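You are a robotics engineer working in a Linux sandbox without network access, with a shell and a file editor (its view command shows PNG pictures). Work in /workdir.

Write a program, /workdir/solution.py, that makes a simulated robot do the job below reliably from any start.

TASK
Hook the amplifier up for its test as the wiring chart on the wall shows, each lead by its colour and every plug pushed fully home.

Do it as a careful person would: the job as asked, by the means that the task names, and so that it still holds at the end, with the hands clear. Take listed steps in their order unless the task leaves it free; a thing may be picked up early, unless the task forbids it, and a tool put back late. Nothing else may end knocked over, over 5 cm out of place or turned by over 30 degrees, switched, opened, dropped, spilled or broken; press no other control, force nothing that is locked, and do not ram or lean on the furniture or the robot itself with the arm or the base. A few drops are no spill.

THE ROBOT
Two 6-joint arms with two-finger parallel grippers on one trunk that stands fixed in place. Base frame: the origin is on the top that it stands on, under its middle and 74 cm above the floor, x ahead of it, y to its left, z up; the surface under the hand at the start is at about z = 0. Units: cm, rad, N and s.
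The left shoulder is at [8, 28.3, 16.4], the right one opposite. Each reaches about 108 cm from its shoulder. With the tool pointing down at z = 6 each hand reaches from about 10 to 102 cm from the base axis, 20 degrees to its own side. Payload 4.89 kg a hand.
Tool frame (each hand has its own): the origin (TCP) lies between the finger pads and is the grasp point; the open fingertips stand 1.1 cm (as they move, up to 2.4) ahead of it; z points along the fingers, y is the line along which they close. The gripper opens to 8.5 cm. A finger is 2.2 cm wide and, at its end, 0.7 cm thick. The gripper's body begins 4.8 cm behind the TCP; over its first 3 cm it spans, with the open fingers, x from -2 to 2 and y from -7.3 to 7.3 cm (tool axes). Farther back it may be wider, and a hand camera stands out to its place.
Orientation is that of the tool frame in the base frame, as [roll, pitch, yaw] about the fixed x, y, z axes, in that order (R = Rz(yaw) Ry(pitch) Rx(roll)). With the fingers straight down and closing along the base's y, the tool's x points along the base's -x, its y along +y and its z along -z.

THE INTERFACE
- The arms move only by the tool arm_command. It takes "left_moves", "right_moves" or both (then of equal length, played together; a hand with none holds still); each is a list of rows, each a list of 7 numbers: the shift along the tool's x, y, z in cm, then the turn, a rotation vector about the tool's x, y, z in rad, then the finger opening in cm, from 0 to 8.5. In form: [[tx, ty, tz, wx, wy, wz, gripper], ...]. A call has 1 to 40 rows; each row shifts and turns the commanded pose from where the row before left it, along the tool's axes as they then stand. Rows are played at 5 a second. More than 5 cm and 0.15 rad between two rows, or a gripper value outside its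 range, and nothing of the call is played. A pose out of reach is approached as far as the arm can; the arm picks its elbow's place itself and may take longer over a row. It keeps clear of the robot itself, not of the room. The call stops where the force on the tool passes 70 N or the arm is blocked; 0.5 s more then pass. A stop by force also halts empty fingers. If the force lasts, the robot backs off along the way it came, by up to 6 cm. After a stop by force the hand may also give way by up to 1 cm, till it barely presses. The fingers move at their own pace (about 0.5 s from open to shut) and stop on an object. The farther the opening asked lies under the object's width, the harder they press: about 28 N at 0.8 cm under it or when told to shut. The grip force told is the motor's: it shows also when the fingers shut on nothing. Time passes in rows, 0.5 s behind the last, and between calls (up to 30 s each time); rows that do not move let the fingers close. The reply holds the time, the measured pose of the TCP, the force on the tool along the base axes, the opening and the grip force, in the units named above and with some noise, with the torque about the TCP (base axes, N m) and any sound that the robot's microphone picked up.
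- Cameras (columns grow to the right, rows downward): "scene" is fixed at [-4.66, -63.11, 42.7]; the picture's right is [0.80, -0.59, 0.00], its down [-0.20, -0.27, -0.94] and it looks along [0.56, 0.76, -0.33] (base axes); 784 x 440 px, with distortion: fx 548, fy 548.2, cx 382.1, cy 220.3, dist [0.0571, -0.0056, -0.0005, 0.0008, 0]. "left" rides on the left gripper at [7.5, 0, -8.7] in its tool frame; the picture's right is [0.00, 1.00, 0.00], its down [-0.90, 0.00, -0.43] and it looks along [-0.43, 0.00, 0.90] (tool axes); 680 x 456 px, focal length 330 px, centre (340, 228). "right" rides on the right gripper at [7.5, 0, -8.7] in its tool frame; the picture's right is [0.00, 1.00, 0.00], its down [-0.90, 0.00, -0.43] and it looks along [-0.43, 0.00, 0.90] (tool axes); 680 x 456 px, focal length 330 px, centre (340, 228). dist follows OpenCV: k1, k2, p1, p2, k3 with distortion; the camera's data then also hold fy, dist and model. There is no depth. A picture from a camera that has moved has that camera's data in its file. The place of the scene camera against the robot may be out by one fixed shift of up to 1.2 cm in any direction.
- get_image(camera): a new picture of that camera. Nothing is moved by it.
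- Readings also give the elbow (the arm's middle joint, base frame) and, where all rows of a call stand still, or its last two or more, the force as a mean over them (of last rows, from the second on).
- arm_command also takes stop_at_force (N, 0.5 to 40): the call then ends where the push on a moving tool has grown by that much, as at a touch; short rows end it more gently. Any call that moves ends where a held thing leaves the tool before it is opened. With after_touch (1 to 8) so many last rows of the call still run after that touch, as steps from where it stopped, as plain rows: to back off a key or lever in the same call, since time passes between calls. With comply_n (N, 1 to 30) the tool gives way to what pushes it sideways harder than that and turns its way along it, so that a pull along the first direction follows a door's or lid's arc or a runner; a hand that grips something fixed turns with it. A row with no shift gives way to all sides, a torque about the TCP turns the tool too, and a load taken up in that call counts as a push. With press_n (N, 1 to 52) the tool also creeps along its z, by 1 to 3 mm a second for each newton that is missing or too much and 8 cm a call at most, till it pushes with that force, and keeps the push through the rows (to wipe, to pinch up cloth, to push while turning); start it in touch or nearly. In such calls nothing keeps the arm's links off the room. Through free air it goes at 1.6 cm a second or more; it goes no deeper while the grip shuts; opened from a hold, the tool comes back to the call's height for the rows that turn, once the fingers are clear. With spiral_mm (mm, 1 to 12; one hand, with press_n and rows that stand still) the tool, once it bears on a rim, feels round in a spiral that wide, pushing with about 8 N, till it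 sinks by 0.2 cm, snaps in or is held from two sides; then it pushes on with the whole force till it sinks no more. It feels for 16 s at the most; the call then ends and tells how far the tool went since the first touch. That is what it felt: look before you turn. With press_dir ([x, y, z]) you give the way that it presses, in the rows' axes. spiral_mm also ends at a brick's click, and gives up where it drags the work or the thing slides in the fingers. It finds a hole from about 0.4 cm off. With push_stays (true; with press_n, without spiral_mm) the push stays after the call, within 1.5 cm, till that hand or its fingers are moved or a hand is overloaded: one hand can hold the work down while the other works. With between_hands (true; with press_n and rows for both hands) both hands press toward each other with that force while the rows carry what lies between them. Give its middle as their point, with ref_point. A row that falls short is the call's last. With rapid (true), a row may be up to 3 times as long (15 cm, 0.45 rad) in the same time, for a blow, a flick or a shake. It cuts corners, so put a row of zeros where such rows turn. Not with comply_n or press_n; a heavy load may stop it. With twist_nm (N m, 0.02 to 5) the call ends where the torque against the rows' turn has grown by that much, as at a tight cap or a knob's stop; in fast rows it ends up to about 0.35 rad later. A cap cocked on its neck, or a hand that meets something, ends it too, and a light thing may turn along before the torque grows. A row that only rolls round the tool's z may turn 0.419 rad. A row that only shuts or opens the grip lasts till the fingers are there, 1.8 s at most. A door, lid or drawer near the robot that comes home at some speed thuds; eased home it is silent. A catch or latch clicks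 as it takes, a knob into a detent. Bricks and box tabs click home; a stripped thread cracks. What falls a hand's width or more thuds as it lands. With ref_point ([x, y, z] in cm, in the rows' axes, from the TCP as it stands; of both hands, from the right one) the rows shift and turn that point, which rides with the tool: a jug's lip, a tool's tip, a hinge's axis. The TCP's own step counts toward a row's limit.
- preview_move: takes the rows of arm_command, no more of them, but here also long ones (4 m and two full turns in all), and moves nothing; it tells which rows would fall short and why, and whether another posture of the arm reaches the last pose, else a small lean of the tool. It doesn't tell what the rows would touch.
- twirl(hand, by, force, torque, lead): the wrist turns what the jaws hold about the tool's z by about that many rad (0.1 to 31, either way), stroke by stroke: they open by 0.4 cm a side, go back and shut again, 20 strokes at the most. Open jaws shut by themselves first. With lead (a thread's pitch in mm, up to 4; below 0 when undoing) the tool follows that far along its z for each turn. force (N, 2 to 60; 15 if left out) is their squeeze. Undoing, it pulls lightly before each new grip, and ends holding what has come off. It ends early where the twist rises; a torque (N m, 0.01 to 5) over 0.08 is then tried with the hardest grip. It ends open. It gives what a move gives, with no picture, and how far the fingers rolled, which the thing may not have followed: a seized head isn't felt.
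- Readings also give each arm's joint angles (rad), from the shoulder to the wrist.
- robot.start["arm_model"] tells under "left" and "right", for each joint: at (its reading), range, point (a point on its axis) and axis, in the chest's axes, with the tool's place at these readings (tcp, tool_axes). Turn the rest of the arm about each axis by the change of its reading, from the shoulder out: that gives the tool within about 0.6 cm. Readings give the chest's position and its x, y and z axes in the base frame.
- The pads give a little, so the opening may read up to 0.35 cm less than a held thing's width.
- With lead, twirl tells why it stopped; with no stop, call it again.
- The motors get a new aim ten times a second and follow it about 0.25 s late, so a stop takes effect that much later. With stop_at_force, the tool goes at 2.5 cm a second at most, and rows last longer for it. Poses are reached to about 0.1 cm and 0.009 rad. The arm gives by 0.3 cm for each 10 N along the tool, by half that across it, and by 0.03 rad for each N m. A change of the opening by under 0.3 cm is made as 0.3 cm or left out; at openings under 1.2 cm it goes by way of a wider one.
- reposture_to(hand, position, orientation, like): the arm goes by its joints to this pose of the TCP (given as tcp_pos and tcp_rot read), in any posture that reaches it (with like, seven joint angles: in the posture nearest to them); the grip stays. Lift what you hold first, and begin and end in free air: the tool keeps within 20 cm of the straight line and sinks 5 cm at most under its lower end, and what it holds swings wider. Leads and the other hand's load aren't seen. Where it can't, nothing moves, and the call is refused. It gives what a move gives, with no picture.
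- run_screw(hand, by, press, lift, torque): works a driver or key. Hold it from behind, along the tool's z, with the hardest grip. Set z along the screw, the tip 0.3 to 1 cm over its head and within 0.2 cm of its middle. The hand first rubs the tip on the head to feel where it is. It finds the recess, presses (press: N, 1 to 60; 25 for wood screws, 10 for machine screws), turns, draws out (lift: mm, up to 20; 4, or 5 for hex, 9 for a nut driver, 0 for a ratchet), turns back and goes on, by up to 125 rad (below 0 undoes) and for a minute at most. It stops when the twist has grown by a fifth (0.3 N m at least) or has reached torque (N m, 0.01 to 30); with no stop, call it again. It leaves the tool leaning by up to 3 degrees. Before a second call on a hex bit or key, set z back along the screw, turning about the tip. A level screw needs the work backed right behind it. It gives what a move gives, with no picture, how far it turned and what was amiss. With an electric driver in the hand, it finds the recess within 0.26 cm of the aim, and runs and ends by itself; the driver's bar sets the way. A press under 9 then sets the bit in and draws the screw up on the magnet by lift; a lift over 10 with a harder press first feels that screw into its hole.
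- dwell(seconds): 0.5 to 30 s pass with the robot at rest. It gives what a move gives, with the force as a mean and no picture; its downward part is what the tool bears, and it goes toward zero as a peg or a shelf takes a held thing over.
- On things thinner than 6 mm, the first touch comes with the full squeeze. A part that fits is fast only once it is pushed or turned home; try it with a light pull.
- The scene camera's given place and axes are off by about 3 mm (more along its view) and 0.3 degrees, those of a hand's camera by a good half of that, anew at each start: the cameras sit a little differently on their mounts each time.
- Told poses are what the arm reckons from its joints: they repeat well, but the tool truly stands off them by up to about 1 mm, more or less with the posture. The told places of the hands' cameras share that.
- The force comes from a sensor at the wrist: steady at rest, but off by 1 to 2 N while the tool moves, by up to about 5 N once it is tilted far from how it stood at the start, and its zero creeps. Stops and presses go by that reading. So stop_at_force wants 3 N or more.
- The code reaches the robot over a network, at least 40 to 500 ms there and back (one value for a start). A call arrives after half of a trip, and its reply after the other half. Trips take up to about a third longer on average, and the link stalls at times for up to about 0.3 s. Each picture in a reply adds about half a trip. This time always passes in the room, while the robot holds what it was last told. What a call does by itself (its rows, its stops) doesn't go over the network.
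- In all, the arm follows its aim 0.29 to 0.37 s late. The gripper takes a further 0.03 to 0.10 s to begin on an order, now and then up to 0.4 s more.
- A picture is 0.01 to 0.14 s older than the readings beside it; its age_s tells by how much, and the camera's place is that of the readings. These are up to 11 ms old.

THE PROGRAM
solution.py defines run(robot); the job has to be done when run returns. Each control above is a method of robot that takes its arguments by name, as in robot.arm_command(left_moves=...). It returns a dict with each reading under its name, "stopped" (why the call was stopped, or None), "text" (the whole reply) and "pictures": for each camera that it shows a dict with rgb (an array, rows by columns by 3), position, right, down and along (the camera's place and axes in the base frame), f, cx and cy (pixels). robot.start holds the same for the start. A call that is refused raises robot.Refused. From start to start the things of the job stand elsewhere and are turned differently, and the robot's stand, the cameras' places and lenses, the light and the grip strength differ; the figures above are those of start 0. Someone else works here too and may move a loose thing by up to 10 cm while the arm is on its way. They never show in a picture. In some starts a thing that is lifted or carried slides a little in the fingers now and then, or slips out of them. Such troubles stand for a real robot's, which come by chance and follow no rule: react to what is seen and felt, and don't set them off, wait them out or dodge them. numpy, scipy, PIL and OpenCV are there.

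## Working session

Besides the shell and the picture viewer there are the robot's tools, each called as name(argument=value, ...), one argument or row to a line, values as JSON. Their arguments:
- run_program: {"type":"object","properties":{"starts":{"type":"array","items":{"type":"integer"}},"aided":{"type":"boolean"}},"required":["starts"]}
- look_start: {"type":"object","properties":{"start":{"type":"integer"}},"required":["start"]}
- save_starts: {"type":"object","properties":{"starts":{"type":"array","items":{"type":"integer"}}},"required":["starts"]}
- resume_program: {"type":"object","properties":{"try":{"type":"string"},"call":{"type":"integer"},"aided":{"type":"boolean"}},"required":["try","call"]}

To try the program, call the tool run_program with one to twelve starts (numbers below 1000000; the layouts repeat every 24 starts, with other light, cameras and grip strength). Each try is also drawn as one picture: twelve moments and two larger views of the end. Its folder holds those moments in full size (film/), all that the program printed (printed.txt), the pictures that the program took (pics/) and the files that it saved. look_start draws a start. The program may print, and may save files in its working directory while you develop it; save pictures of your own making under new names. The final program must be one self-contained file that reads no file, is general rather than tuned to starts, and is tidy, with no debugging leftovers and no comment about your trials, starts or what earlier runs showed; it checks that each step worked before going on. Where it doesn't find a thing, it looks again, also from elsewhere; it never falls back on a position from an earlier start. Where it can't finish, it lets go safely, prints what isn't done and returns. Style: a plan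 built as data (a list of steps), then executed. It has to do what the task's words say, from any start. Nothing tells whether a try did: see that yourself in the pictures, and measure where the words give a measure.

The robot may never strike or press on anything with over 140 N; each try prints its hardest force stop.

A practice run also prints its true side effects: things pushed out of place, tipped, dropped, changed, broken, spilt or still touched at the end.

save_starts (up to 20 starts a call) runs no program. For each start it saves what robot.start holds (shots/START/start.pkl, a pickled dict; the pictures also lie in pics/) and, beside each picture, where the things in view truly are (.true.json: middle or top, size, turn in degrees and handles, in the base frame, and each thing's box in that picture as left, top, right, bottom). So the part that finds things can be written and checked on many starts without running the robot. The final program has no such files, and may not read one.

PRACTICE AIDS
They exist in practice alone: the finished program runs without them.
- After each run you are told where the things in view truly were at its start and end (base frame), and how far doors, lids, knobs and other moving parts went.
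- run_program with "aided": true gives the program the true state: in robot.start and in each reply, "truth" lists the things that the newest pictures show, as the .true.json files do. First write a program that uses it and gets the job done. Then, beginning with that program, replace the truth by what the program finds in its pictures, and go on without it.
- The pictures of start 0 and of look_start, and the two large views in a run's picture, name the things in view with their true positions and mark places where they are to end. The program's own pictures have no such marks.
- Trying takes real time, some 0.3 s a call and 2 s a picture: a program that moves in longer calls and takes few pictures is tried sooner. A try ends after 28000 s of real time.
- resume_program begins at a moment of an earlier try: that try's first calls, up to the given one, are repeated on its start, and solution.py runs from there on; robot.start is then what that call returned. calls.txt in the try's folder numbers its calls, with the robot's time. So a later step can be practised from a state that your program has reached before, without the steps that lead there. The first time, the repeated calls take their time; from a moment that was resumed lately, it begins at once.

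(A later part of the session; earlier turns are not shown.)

View /workdir/v/t.png

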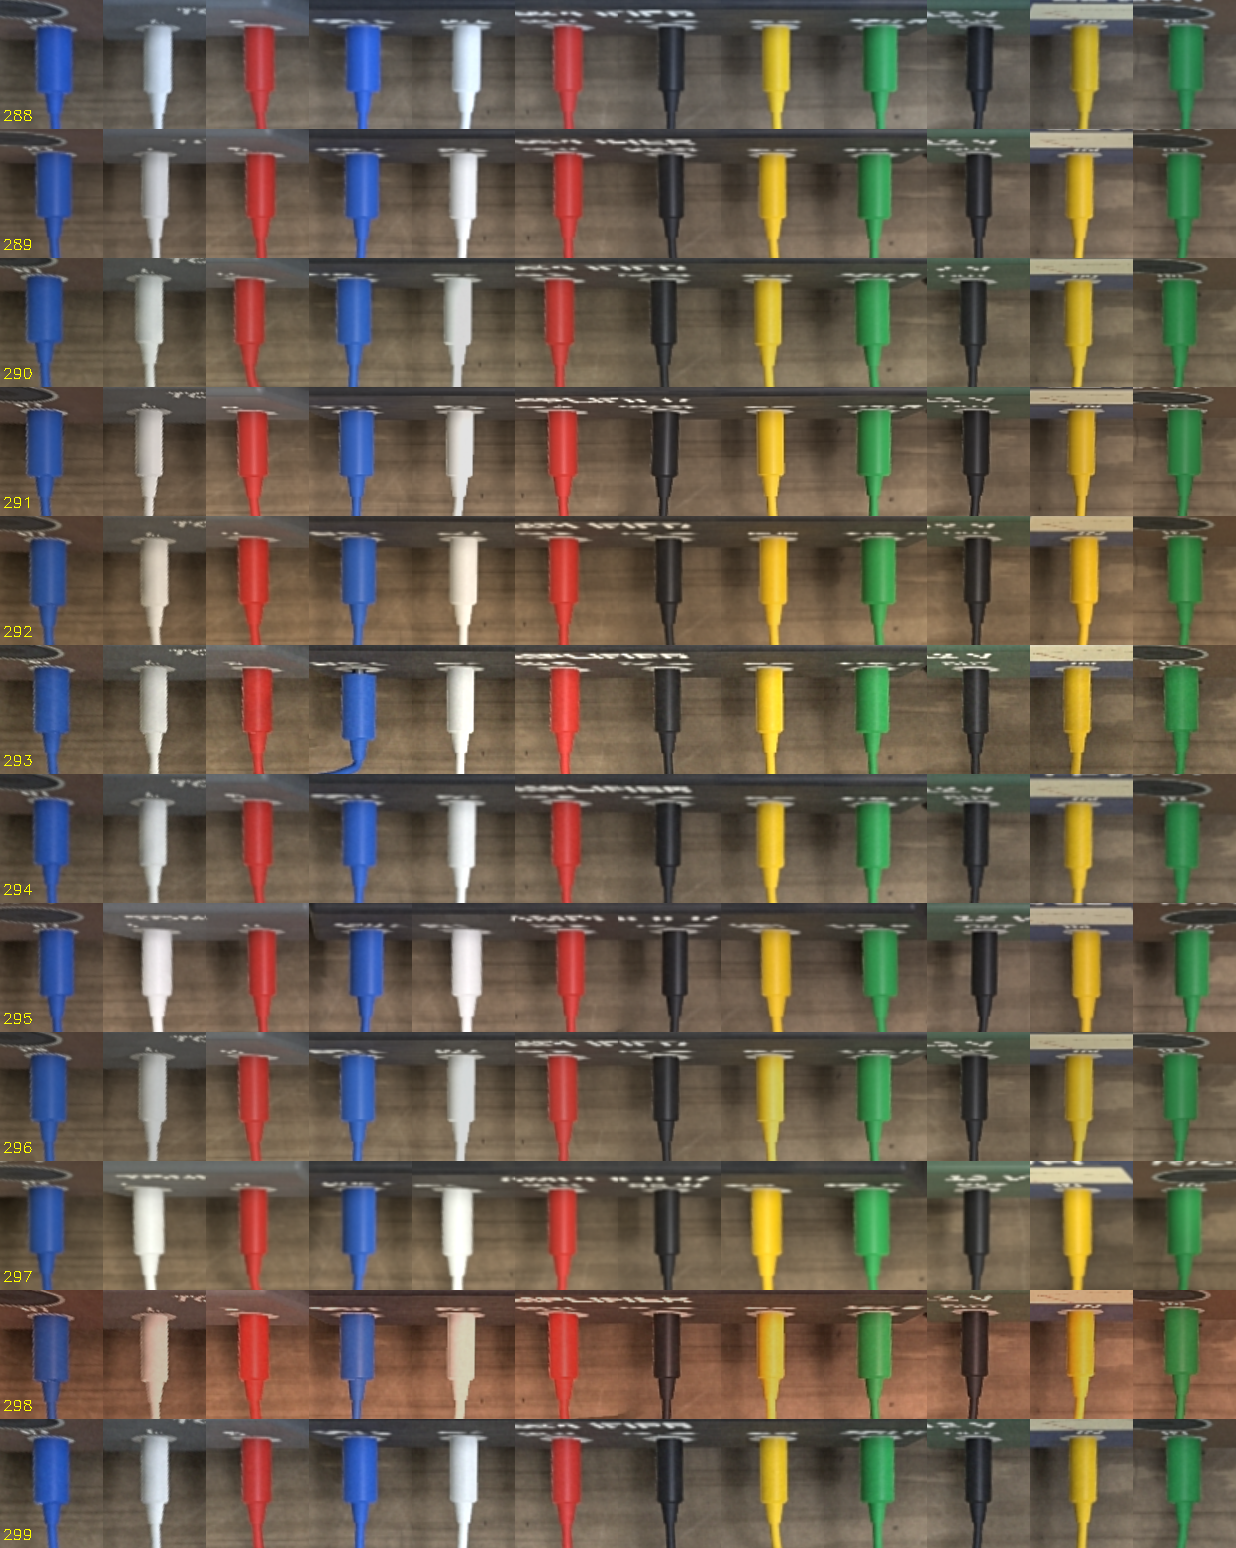

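```bash
cd /workdir; cmp solution.py old/final_039.py && echo same; wc -l solution.py; ls runs | tail -15; tail -40 runs/039_start293/calls.txt | cut -c1-220; cat runs/039_start293/printed.txt | tail -30
```

```text
same
1460 solution.py
036_start287
037_start284
038_start284
039_start288
039_start289
039_start290
039_start291
039_start292
039_start293
039_start294
039_start295
039_start296
039_start297
039_start298
039_start299
646 1267.9 s arm_command
647 1268.9 s arm_command
648 1269.9 s arm_command
649 1270.8 s arm_command
650 1271.8 s arm_command
651 1272.8 s arm_command
652 1273.7 s arm_command
653 1275.7 s arm_command
654 1277.9 s arm_command
655 1278.1 s preview_move
656 1285.8 s arm_command
657 1288.1 s arm_command
658 1289.3 s arm_command
659 1290.3 s arm_command
660 1291.2 s arm_command
661 1292.2 s arm_command
662 1293.2 s arm_command
663 1294.2 s arm_command
664 1295.2 s arm_command
665 1296.2 s arm_command
666 1297.3 s arm_command
667 1298.3 s arm_command
668 1299.3 s arm_command
669 1300.2 s arm_command
670 1301.2 s arm_command
671 1302.2 s arm_command
672 1303.1 s arm_command
673 1304.1 s arm_command
674 1305.0 s arm_command
675 1306.0 s arm_command
676 1307.0 s arm_command
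677 1308.0 s arm_command
678 1308.9 s arm_command
679 1309.9 s arm_command
680 1310.9 s arm_command
681 1311.8 s arm_command
682 1313.4 s arm_command
683 1315.6 s arm_command
684 1315.8 s preview_move
685 1331.1 s arm_command
connect blue - the lead could not be carried there
connect blue - the lead could not be carried there
All six leads are connected and every plug is home.
```

```bash
cd /workdir; cat solution.py | sed -n 1,400p
```

```text
"""Hook the amplifier up as the wiring chart shows.

The right arm is parked and the left one does the work. Its camera finds the sockets, reads the
chart and finds the loose plugs. Lead by lead, each plug is taken and pushed in till it snaps.
Then all are looked over from above, and any that may not be home is pressed or plugged anew.

A hand pose is the array [x, y, z, heading, tilt, roll] (cm, rad): with all angles zero the
fingers point down and close along y; heading turns about the vertical, tilt swings the
fingertips ahead along the heading and roll swings them to its left.
"""
import copy
import itertools
from collections import Counter
from contextlib import contextmanager, suppress
from dataclasses import dataclass, replace
from functools import cached_property, partial

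import cv2
import numpy as np
from scipy import ndimage
from scipy.optimize import least_squares
from scipy.spatial.transform import Rotation

# Plugs (cm): radius of the body and length of the pin, by the colour of the lead.
PLUGS = {"blue": (0.75, 2.9), "green": (0.75, 2.9), "black": (0.6, 0.9),
         "white": (0.6, 1.3), "red": (0.6, 1.3), "yellow": (0.6, 1.3)}
SHORT_PIN = 1.0         # a shorter one can snap in askew, and a tug at its cord draws it out a little
BODY, SLEEVE = 2.9, 1.0
CORD, CORD_WIDTH = 36.0, 0.45

# Sockets from left to right, on the chart as on the bench, with the height of their housings.
SOCKETS = [("LEFT IN", 12.8), ("TONE L", 9.4), ("TONE R", 9.4), ("SPK L", 9.4), ("IN L", 9.4),
           ("IN R", 9.4), ("DC IN", 9.4), ("MON", 9.4), ("SPK R", 9.4), ("12 V OUT", 9.4),
           ("LEVEL IN", 12.8), ("RIGHT IN", 12.8)]
RING_RADII = (0.42, 1.03)
RING_HEIGHT = 4.0       # first guess; the survey measures it
ROW_LENGTH = 82.0       # the housings stand within this of the side wall
BACK_WALL = 27.0        # behind the housings' fronts

# The robot.
POST = 6.0              # radius of the post between its arms
DOWN = np.diag([-1.0, 1.0, -1.0])
CAMERA_AT = np.array([7.5, 0.0, -8.7])
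CAMERA_AXES = np.array([[0.0, -0.903, -0.43], [1.0, 0.0, 0.0], [0.0, -0.43, 0.903]])
FROM_ABOVE = np.array([0.0, -0.18, 0.0])    # tool angles at which the free rows look straight down
FREE_ROWS = 252         # picture rows that the fingers never cover
PARKED = np.array([[40.0, -40.0, 40.0, -0.4, 0.0, 0.0], [27.0, -80.0, 38.0, -1.0, 0.0, 0.0]])
# Views of the sockets: how far from the wall to aim, the tool's heading, tilt and roll, the distance.
SURVEY = [(14, 0.5, 0.45, 0.0, 27), (22, 0.0, 0.3, 0.35, 24), (34, -0.4, 0.55, 0.0, 26),
          (44, 0.5, 0.7, -0.2, 24), (56, 0.0, 0.35, 0.0, 22), (70, -0.5, 0.65, 0.1, 24),
          (68, 0.4, 0.5, 0.0, 28)]
# A look that fails is repeated from elsewhere: so much farther along the row, turned and farther off.
ELSEWHERE = [(0, 0.0, 0), (3, 0.15, -2), (-3, -0.15, 3)]
# Rounds of looking for plugs: how far before the housings, from how far, and the least score.
CLEARLY = 0.48
SEARCH = [(13, 34, CLEARLY), (22, 28, CLEARLY), (6, 24, 0.38)]
# Tries at carrying a plug: how much higher than usual, and the tug (N) at which to stop.
CARRYING = [(0.0, 9.0), (7.0, 11.0), (2.0, 13.0)]
TUG = 12.0              # N at which the empty hand stops once there are leads that can catch it
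GIVE = np.array([0.0, 0.014, 0.022])     # cm for each N of sideways force on a plug going in
FIRM = 18.0             # N with which a plug is pushed on after its snap
TRIES, ROUNDS = 5, 4    # of each step, and of the whole plan
ROLLS = np.arange(0, 0.62, 0.06)        # about a plug's axis, to keep the wrist off the side wall
HANDY = 3.0             # a hold that costs no more is taken without looking for other ways
AWKWARD = 5.0           # where all holds cost more, the lead is first lifted out by its cord
PAD = 2.2               # a finger's width
TIP_HEIGHT = 0.06       # of the fingertips over the bench at a grasp
SLACK = 1.1             # the fingers open by so much more than a plug is thick
WIDE = 8.5              # the widest opening
TRAVEL_HEIGHT = 6.0     # fingertips stay over this, clear of seated plugs and their cords


class Setback(Exception):
    """A step did not work out; the hand is free and the step may be tried again."""


class Caught(Setback):
    """The lead in the hand is held back by something."""


# ---------------------------------------------------------------- geometry

def tool_axes(pose):
    """Rotation matrices of one or many poses."""
    pose = np.asarray(pose, float)
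    angles = np.stack([pose[..., 3], pose[..., 5], -pose[..., 4]], -1).reshape(-1, 3)
    turn = Rotation.from_euler("ZXY", angles).as_matrix() @ DOWN
    return turn.reshape(pose.shape[:-1] + (3, 3))


def poses_with(point_in_tool, at, angles):
    """Poses with these angles that bring a point of the tool to a place."""
    poses = np.concatenate([np.zeros_like(angles, float), angles], -1)
    poses[..., :3] = at - np.einsum("...ij,...j->...i", tool_axes(poses), point_in_tool)
    return poses


def shifted(pose, shift):
    return np.asarray(pose, float) + np.concatenate([shift, np.zeros_like(shift)], -1)


def level(heading):
    """Level unit vectors along the headings."""
    heading = np.asarray(heading, float)
    return np.stack([np.cos(heading), np.sin(heading), np.zeros_like(heading)], -1)


def bearing(vectors):
    return np.arctan2(vectors[..., 1], vectors[..., 0])


def nearest(points, point):
    return np.linalg.norm(points - point, axis=-1).min()


def wrapped(angle):
    return (angle + np.pi) % (2 * np.pi) - np.pi


def grid(*axes):
    """All combinations of the axes' values, one in each row."""
    return np.stack(np.meshgrid(*axes, indexing="ij"), -1).reshape(-1, len(axes)).astype(float)


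def plane(xs, ys, zs):
    """Points of a plane, as rows by columns by 3; one of the three is a single number."""
    return np.stack(np.meshgrid(xs, ys, zs, indexing="ij"), -1).squeeze()


def fingertip(opening):
    """How far the fingertips stand ahead of the TCP."""
    return np.sqrt(5.75 ** 2 - (opening / 2 - 0.57) ** 2) - 3.3


def hand_outline(opening):
    """Points on the outside of the gripper and its camera, in the tool frame."""
    half, tip = opening / 2, fingertip(opening)
    knuckle = 6.4 + 0.07 * opening
    side = [(x, y, tip - back) for back in (0.0, 0.9, 1.8, 2.7, 3.6) for x in (-1.1, 0.0, 1.1)
            for y in (half, half + 0.75 + 0.22 * back)]
    linkage = ((half + 1.0, tip - 4.2), (half + 3.0, tip - 4.6), (half + 3.3, tip - 5.5),
               ((half + 3.3 + knuckle) / 2, -4.8), (knuckle, -6.2), (knuckle, -7.5), (5.5, -9.5))
    side += [(x * (2.0 if y < 4.5 else 1.6), y, z) for x in (-1, 1) for y, z in linkage]
    side += [(x, 1.4, z) for x in (-2.0, 2.0) for z in (-3.5, -5.0, -6.5, -8.0)]
    side += [(4.0 * np.cos(a), 4.0 * np.sin(a), z) for a in np.linspace(0, np.pi, 5)
             for z in (-9.8, -12.0, -15.0)]
    side += [(x, 2.2, z) for x in (-3.5, -5.7) for z in (-8.4, -10.3, -12.3)]
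    side += [(x, 1.6, z) for x, z in ((6.5, -9.3), (8.8, -8.2), (10.0, -10.8), (7.5, -12.0))]
    side = np.array(side)
    return np.vstack([side, side * [1, -1, 1]])


def placed(outline, poses):
    """Points of the tool frame in the base frame, at each pose."""
    return poses[..., None, :3] + outline @ np.swapaxes(tool_axes(poses), -1, -2)


def raised(pose, outline, extra=0.0):
    """The pose moved straight up to the height of travel, or so much higher."""
    lowest = placed(outline, pose)[..., 2].min(-1)
    return shifted(pose, np.multiply.outer(np.maximum(TRAVEL_HEIGHT + 0.5 + extra - lowest, 0), [0, 0, 1]))


class Room:
    """What the left arm has to keep clear of: bench, walls, housings, seated plugs, the robot."""

    def __init__(self, start):
        joints = np.array(start["arm_model"]["left"]["point"]) + start["chest position"]
        self.shoulder = joints[0]
        self.upper_offset = np.linalg.norm(joints[1] - joints[0])
        self.wall = self.face = None
        self.sockets = None     # their centres, once surveyed
        self.seated = {}        # socket index -> colour

    def arm(self, poses):
        """Balls (centres, radii) of the arm's root, outer links and elbow; and which poses are in reach."""
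        upper, fore, across, wrist_link, hand_link = 42.5, 39.2, 12.7, 10.0, 24.2
        along = tool_axes(poses)[:, :, 2]
        wrist3 = poses[:, :3] - hand_link * along
        out = wrist3 - self.shoulder
        span = np.hypot(out[:, 0], out[:, 1])
        pan = np.arctan2(out[:, 1], out[:, 0]) + np.arcsin(np.minimum(1, (across + 0.7) / span))
        ahead, right, up = level(pan), level(pan - np.pi / 2), np.array([0.0, 0.0, 1.0])
        link = np.cross(right, along)
        bend = np.linalg.norm(link, axis=1)
        link /= bend[:, None]
        wrist2 = wrist3 - wrist_link * link
        wrist1 = wrist2 - across * right
        far, high = np.sum((wrist1 - self.shoulder) * ahead, 1), wrist1[:, 2] - self.shoulder[2]
        reach = np.hypot(far, high)
        opening = np.clip((upper ** 2 + reach ** 2 - fore ** 2) / (2 * upper * reach), -1, 1)
        rise = (np.arctan2(high, far) + np.arccos(opening))[:, None]
        upper_arm = upper * (np.cos(rise) * ahead + np.sin(rise) * up)
        elbow = self.shoulder + 0.7 * right + upper_arm
        root = [(self.shoulder + 0 * right + up * z, r) for z, r in ((-12, 7.5), (-6, 6.2), (2, 6.2))]
        root += [(self.shoulder + right * s, 6.2) for s in (5, 10, 16)]
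        root += [(self.shoulder + right * self.upper_offset + upper_arm * s, 5.3)
                 for s in (0.1, 0.2, 0.3, 0.4, 0.5, 0.6)]
        outer = [(wrist1 + right * s, 4.7 if s < 0 else 4.2) for s in (-2.5, 2, 7, 12)]
        outer += [(wrist2 + link * s, 4.2) for s in (-2, 2, 6, 10)]
        outer += [(wrist3 + along * s, 4.2) for s in (-2, 3, 8)]
        joint = [(elbow, 5.6), (elbow - 2.0 * right - 6.4 * ahead, 0.0)]
        able = ((span > across + 4) & (bend > 0.4) & (reach > 14.5) & (reach < upper + fore - 2)
                & (rise[:, 0] < np.radians(175)) & (np.abs(poses[:, 3]) < 2.75))
        return [(np.stack([c for c, _ in balls], 1), np.array([r for _, r in balls]))
                for balls in (root, outer, joint)] + [able]

    def without(self, socket):
        """The room as it would be with that socket empty."""
        room = copy.copy(self)
        room.seated = {index: colour for index, colour in self.seated.items() if index != socket}
        return room

    def distance(self, points):
        """How far points are from the walls, the post, the housings and the seated plugs."""
        x, y, z = np.moveaxis(points, -1, 0)
        gap = np.min([self.wall - y, self.face + BACK_WALL - x, np.hypot(x, y) - POST], 0)
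        if self.sockets is None:
            return np.minimum(gap, np.maximum(self.face - x, z - max(h for _, h in SOCKETS)))
        for index, (centre, (_, height)) in enumerate(zip(self.sockets, SOCKETS)):
            aside = np.abs(y - centre[1])
            gap = np.minimum(gap, np.maximum(np.maximum(centre[0] - x, z - height), aside - 5.0))
            if index in self.seated:
                before = centre[0] - x - BODY
                radius = np.interp(before, [0, SLEEVE, SLEEVE + 3], [PLUGS[self.seated[index]][0], 0.25, -0.2])
                off = np.hypot(aside, np.maximum(z - centre[2], 0)) - radius
                gap = np.minimum(gap, np.where(before < SLEEVE + 3, off, np.inf))
        return gap

    def margin(self, poses, outline, floor=-0.5):
        """Room to spare at each pose: below 0 it must not be taken, from 1 on it is ample."""
        poses = np.atleast_2d(poses)
        (root, root_r), (outer, outer_r), (elbow, elbow_r), able = self.arm(poses)
        hand = placed(outline, poses)
        own = np.linalg.norm(outer[:, :, None] - root[:, None], axis=-1) - outer_r[:, None] - root_r
        own_hand = np.linalg.norm(hand[:, ::3, None] - root[:, None], axis=-1) - root_r
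        spare = np.min([(self.distance(outer) - outer_r).min(1) - 0.6,
                        (self.distance(elbow) - elbow_r).min(1) - 1.0,
                        (self.distance(hand).min(1) - 0.2) / 0.4,
                        (own.min((1, 2)) - 1.2) / 2.0,
                        (own_hand.min((1, 2)) - 1.5) / 3.5], 0)
        return np.where(able & (hand[..., 2].min(1) >= floor), spare, -10.0)

    def landing_margin(self, poses, outline):
        """Room to spare at each pose and over it at the height of travel."""
        return np.minimum(self.margin(poses, outline), self.margin(raised(poses, outline), outline))

    def farthest(self, way, outline):
        """The last pose of a way up to which there is room."""
        spare = np.minimum.accumulate(self.landing_margin(way, outline))
        return way[spare >= min(spare[0], 0)][-1]

    def over(self, pose, outline, extra):
        """The pose raised to the height of travel, and by as much of extra as there is room for."""
        return self.farthest(raised(pose, outline, np.linspace(0, extra, 8)), outline)

    def line_margin(self, starts, ends, outline, floor=-0.5, samples=12):
        """The least margin along straight ways between poses."""
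        starts, ends = np.broadcast_arrays(np.atleast_2d(starts), np.atleast_2d(ends))
        share = np.linspace(0, 1, samples + 1)[1:, None, None]
        way = (starts + share * (ends - starts)).reshape(-1, 6)
        return self.margin(way, outline, floor).reshape(samples, -1).min(0)

    def routes(self, start, goal, outline):
        """Ways from start to goal as lists of poses: the straight one, then ever wider detours."""
        ends = np.array([start, goal])
        floor = min(TRAVEL_HEIGHT, placed(outline, ends)[..., 2].min()) - 0.5
        need = min(0.7, self.margin(ends, outline).min() - 0.15)
        if self.line_margin(start, goal, outline, floor, 24)[0] >= need:
            yield [goal]
        draw = np.random.default_rng(0)
        for size in (0.5, 1.0, 1.5, 2.5, 4.0):
            detour = (draw.normal(size=(120, 6)) * [2.5, 2.5, 2, 0.15, 0.1, 0.1] + [1, -2, 1.5, 0, 0, 0]) * size
            share = draw.uniform(0.05, 0.95, (120, 1))
            vias = start + share * (goal - start) + detour
            vias = vias[np.argsort(np.linalg.norm(detour * [1, 1, 1, 8, 15, 15], axis=1))]
            for via in vias[self.margin(vias, outline, floor) > 1]:
                if self.line_margin([start, via], [via, goal], outline, floor, 18).min() >= need:
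                    yield [via, goal]
                    break


# ---------------------------------------------------------------- moving

class Hand:
    """One arm with its gripper, moved along straight lines between poses."""

    def __init__(self, robot, name):
        self.robot, self.name = robot, name
        self.grip = WIDE        # the opening asked for
        self.snaps = 0          # how many have been heard
        self.note(robot.start)

    def note(self, reply):
        turn = Rotation.from_euler("xyz", reply[self.name + "_tcp_rot"]).as_matrix()
        heading, roll, pitch = Rotation.from_matrix(turn @ DOWN).as_euler("ZXY")
        self.pose = np.array([*reply[self.name + "_tcp_pos"], heading, -pitch, roll])
        self.opening = reply[self.name + "_opening"]
        self.force = np.array(reply[self.name + "_force"])
        return reply

    def play(self, rows, **options):
        reply = self.robot.arm_command(**{self.name + "_moves": rows}, **options)
        self.snaps += any(line.startswith("heard") and "snap" in line for line in reply["text"].splitlines())
        return self.note(reply)

    def rows(self, way):
        """The command rows that lead from each pose of a way to the next."""
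        axes = tool_axes(way)
        shifts = np.einsum("nji,nj->ni", axes[:-1], np.diff(way[:, :3], axis=0))
        turns = Rotation.from_matrix(axes[:-1].transpose(0, 2, 1) @ axes[1:]).as_rotvec()
        return [row + [float(self.grip)] for row in np.hstack([shifts, turns]).tolist()]

    def way(self, goals, step, turn=0.11):
        """Poses from here straight through the goals, at most step cm and turn rad apart."""
        way = [self.pose]
        for goal in np.atleast_2d(goals):
            change = goal - way[-1]
            count = int(max(np.linalg.norm(change[:3]) / step, np.linalg.norm(change[3:]) / turn)) + 1
            way += list(way[-1] + np.linspace(0, 1, count + 1)[1:, None] * change)
        return np.array(way)

    def can_reach(self, goals):
        rows = self.rows(self.way(goals, 15.0, 0.5))
        return "fall short" not in self.robot.preview_move(**{self.name + "_moves": rows})["text"]

    def move(self, goals, step=4.0, **options):
        """Go straight through one or more poses, till the end or a stop."""
        way = self.way(goals, step)
        for first in range(0, len(way) - 1, 40):
            reply = self.play(self.rows(way[first:first + 41]), **options)
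            if reply["stopped"]:
                break
        return reply

    def stand(self, rows=1, **options):
        return self.play([[0.0] * 6 + [float(self.grip)]] * rows, **options)

    def nudge(self, shift, angles=None):
        """Shift the commanded pose, and make up for what a load has turned the hand from these angles."""
        goal = np.concatenate([self.pose[:3] + shift, self.pose[3:] if angles is None else angles])
        return self.play(self.rows(np.array([self.pose, goal])))

        self.grip = opening
        return self.stand()

    def is_at(self, goal):
        error = np.abs(self.pose - goal)
        return error[:3].max() < 0.4 and error[3:].max() < 0.04


# ---------------------------------------------------------------- seeing

class View:
    """A hand camera's picture, with the camera's place corrected by the mount's shift and turn."""

    def __init__(self, picture, mount):
        self.picture = picture
        self.rgb = picture["rgb"]
        told = np.column_stack([picture["right"], picture["down"], picture["along"]])
        self.eye = np.asarray(picture["position"]) + told @ mount[:3]
        self.axes = told @ Rotation.from_rotvec(mount[3:]).as_matrix()
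        self.centre = np.array([picture["cx"], picture["cy"]]) - 0.5

    def pixels(self, points):
        seen = (points - self.eye) @ self.axes
        return self.centre + self.picture["f"] * seen[..., :2] / np.maximum(seen[..., 2:], 0.1)

    def sees(self, points):
        u, v = np.moveaxis(self.pixels(points), -1, 0)
        return (u > 1) & (u < self.rgb.shape[1] - 2) & (v > 1) & (v < FREE_ROWS)

    def colours(self, points):
        """The picture's colours at a rows by columns array of points."""
        where = self.pixels(points).astype(np.float32)
        return cv2.remap(self.rgb.astype(np.float32), where, None, cv2.INTER_LINEAR,
                         borderMode=cv2.BORDER_REPLICATE)


def tones(colours, ground):
    """Brightness, red over green and green over blue, as log ratios to the ground's colour."""
    red, green, blue = np.moveaxis(np.log(colours + 4) - np.log(ground + 4), -1, 0)
    return (red + green + blue) / 3, red - green, green - blue


def ramp(value, low, high):
    return np.clip((value - low) / (high - low), 0, 1)


def bench_ends(view, axis):
    """Where the bare bench ends, ahead of the camera (axis 0) or to its left (axis 1); or None."""
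    step = 0.1
    xs = view.eye[0] + np.arange(-4, 3 if axis else 32, step)
    ys = view.eye[1] + np.arange(-12, 36 if axis else 6, step)
    points = plane(xs, ys, 0.0)
    colours = cv2.GaussianBlur(view.colours(points), (0, 0), 1.5)
    near = view.sees(points) & (np.linalg.norm(points[..., :2] - view.eye[:2], axis=-1) < 8)
    light, red, yellow = tones(colours, np.median(colours[near], 0))
    cooler = np.median(-red - yellow + 0.1 * ramp(np.abs(light), 0.35, 0.6), 1 - axis)
```

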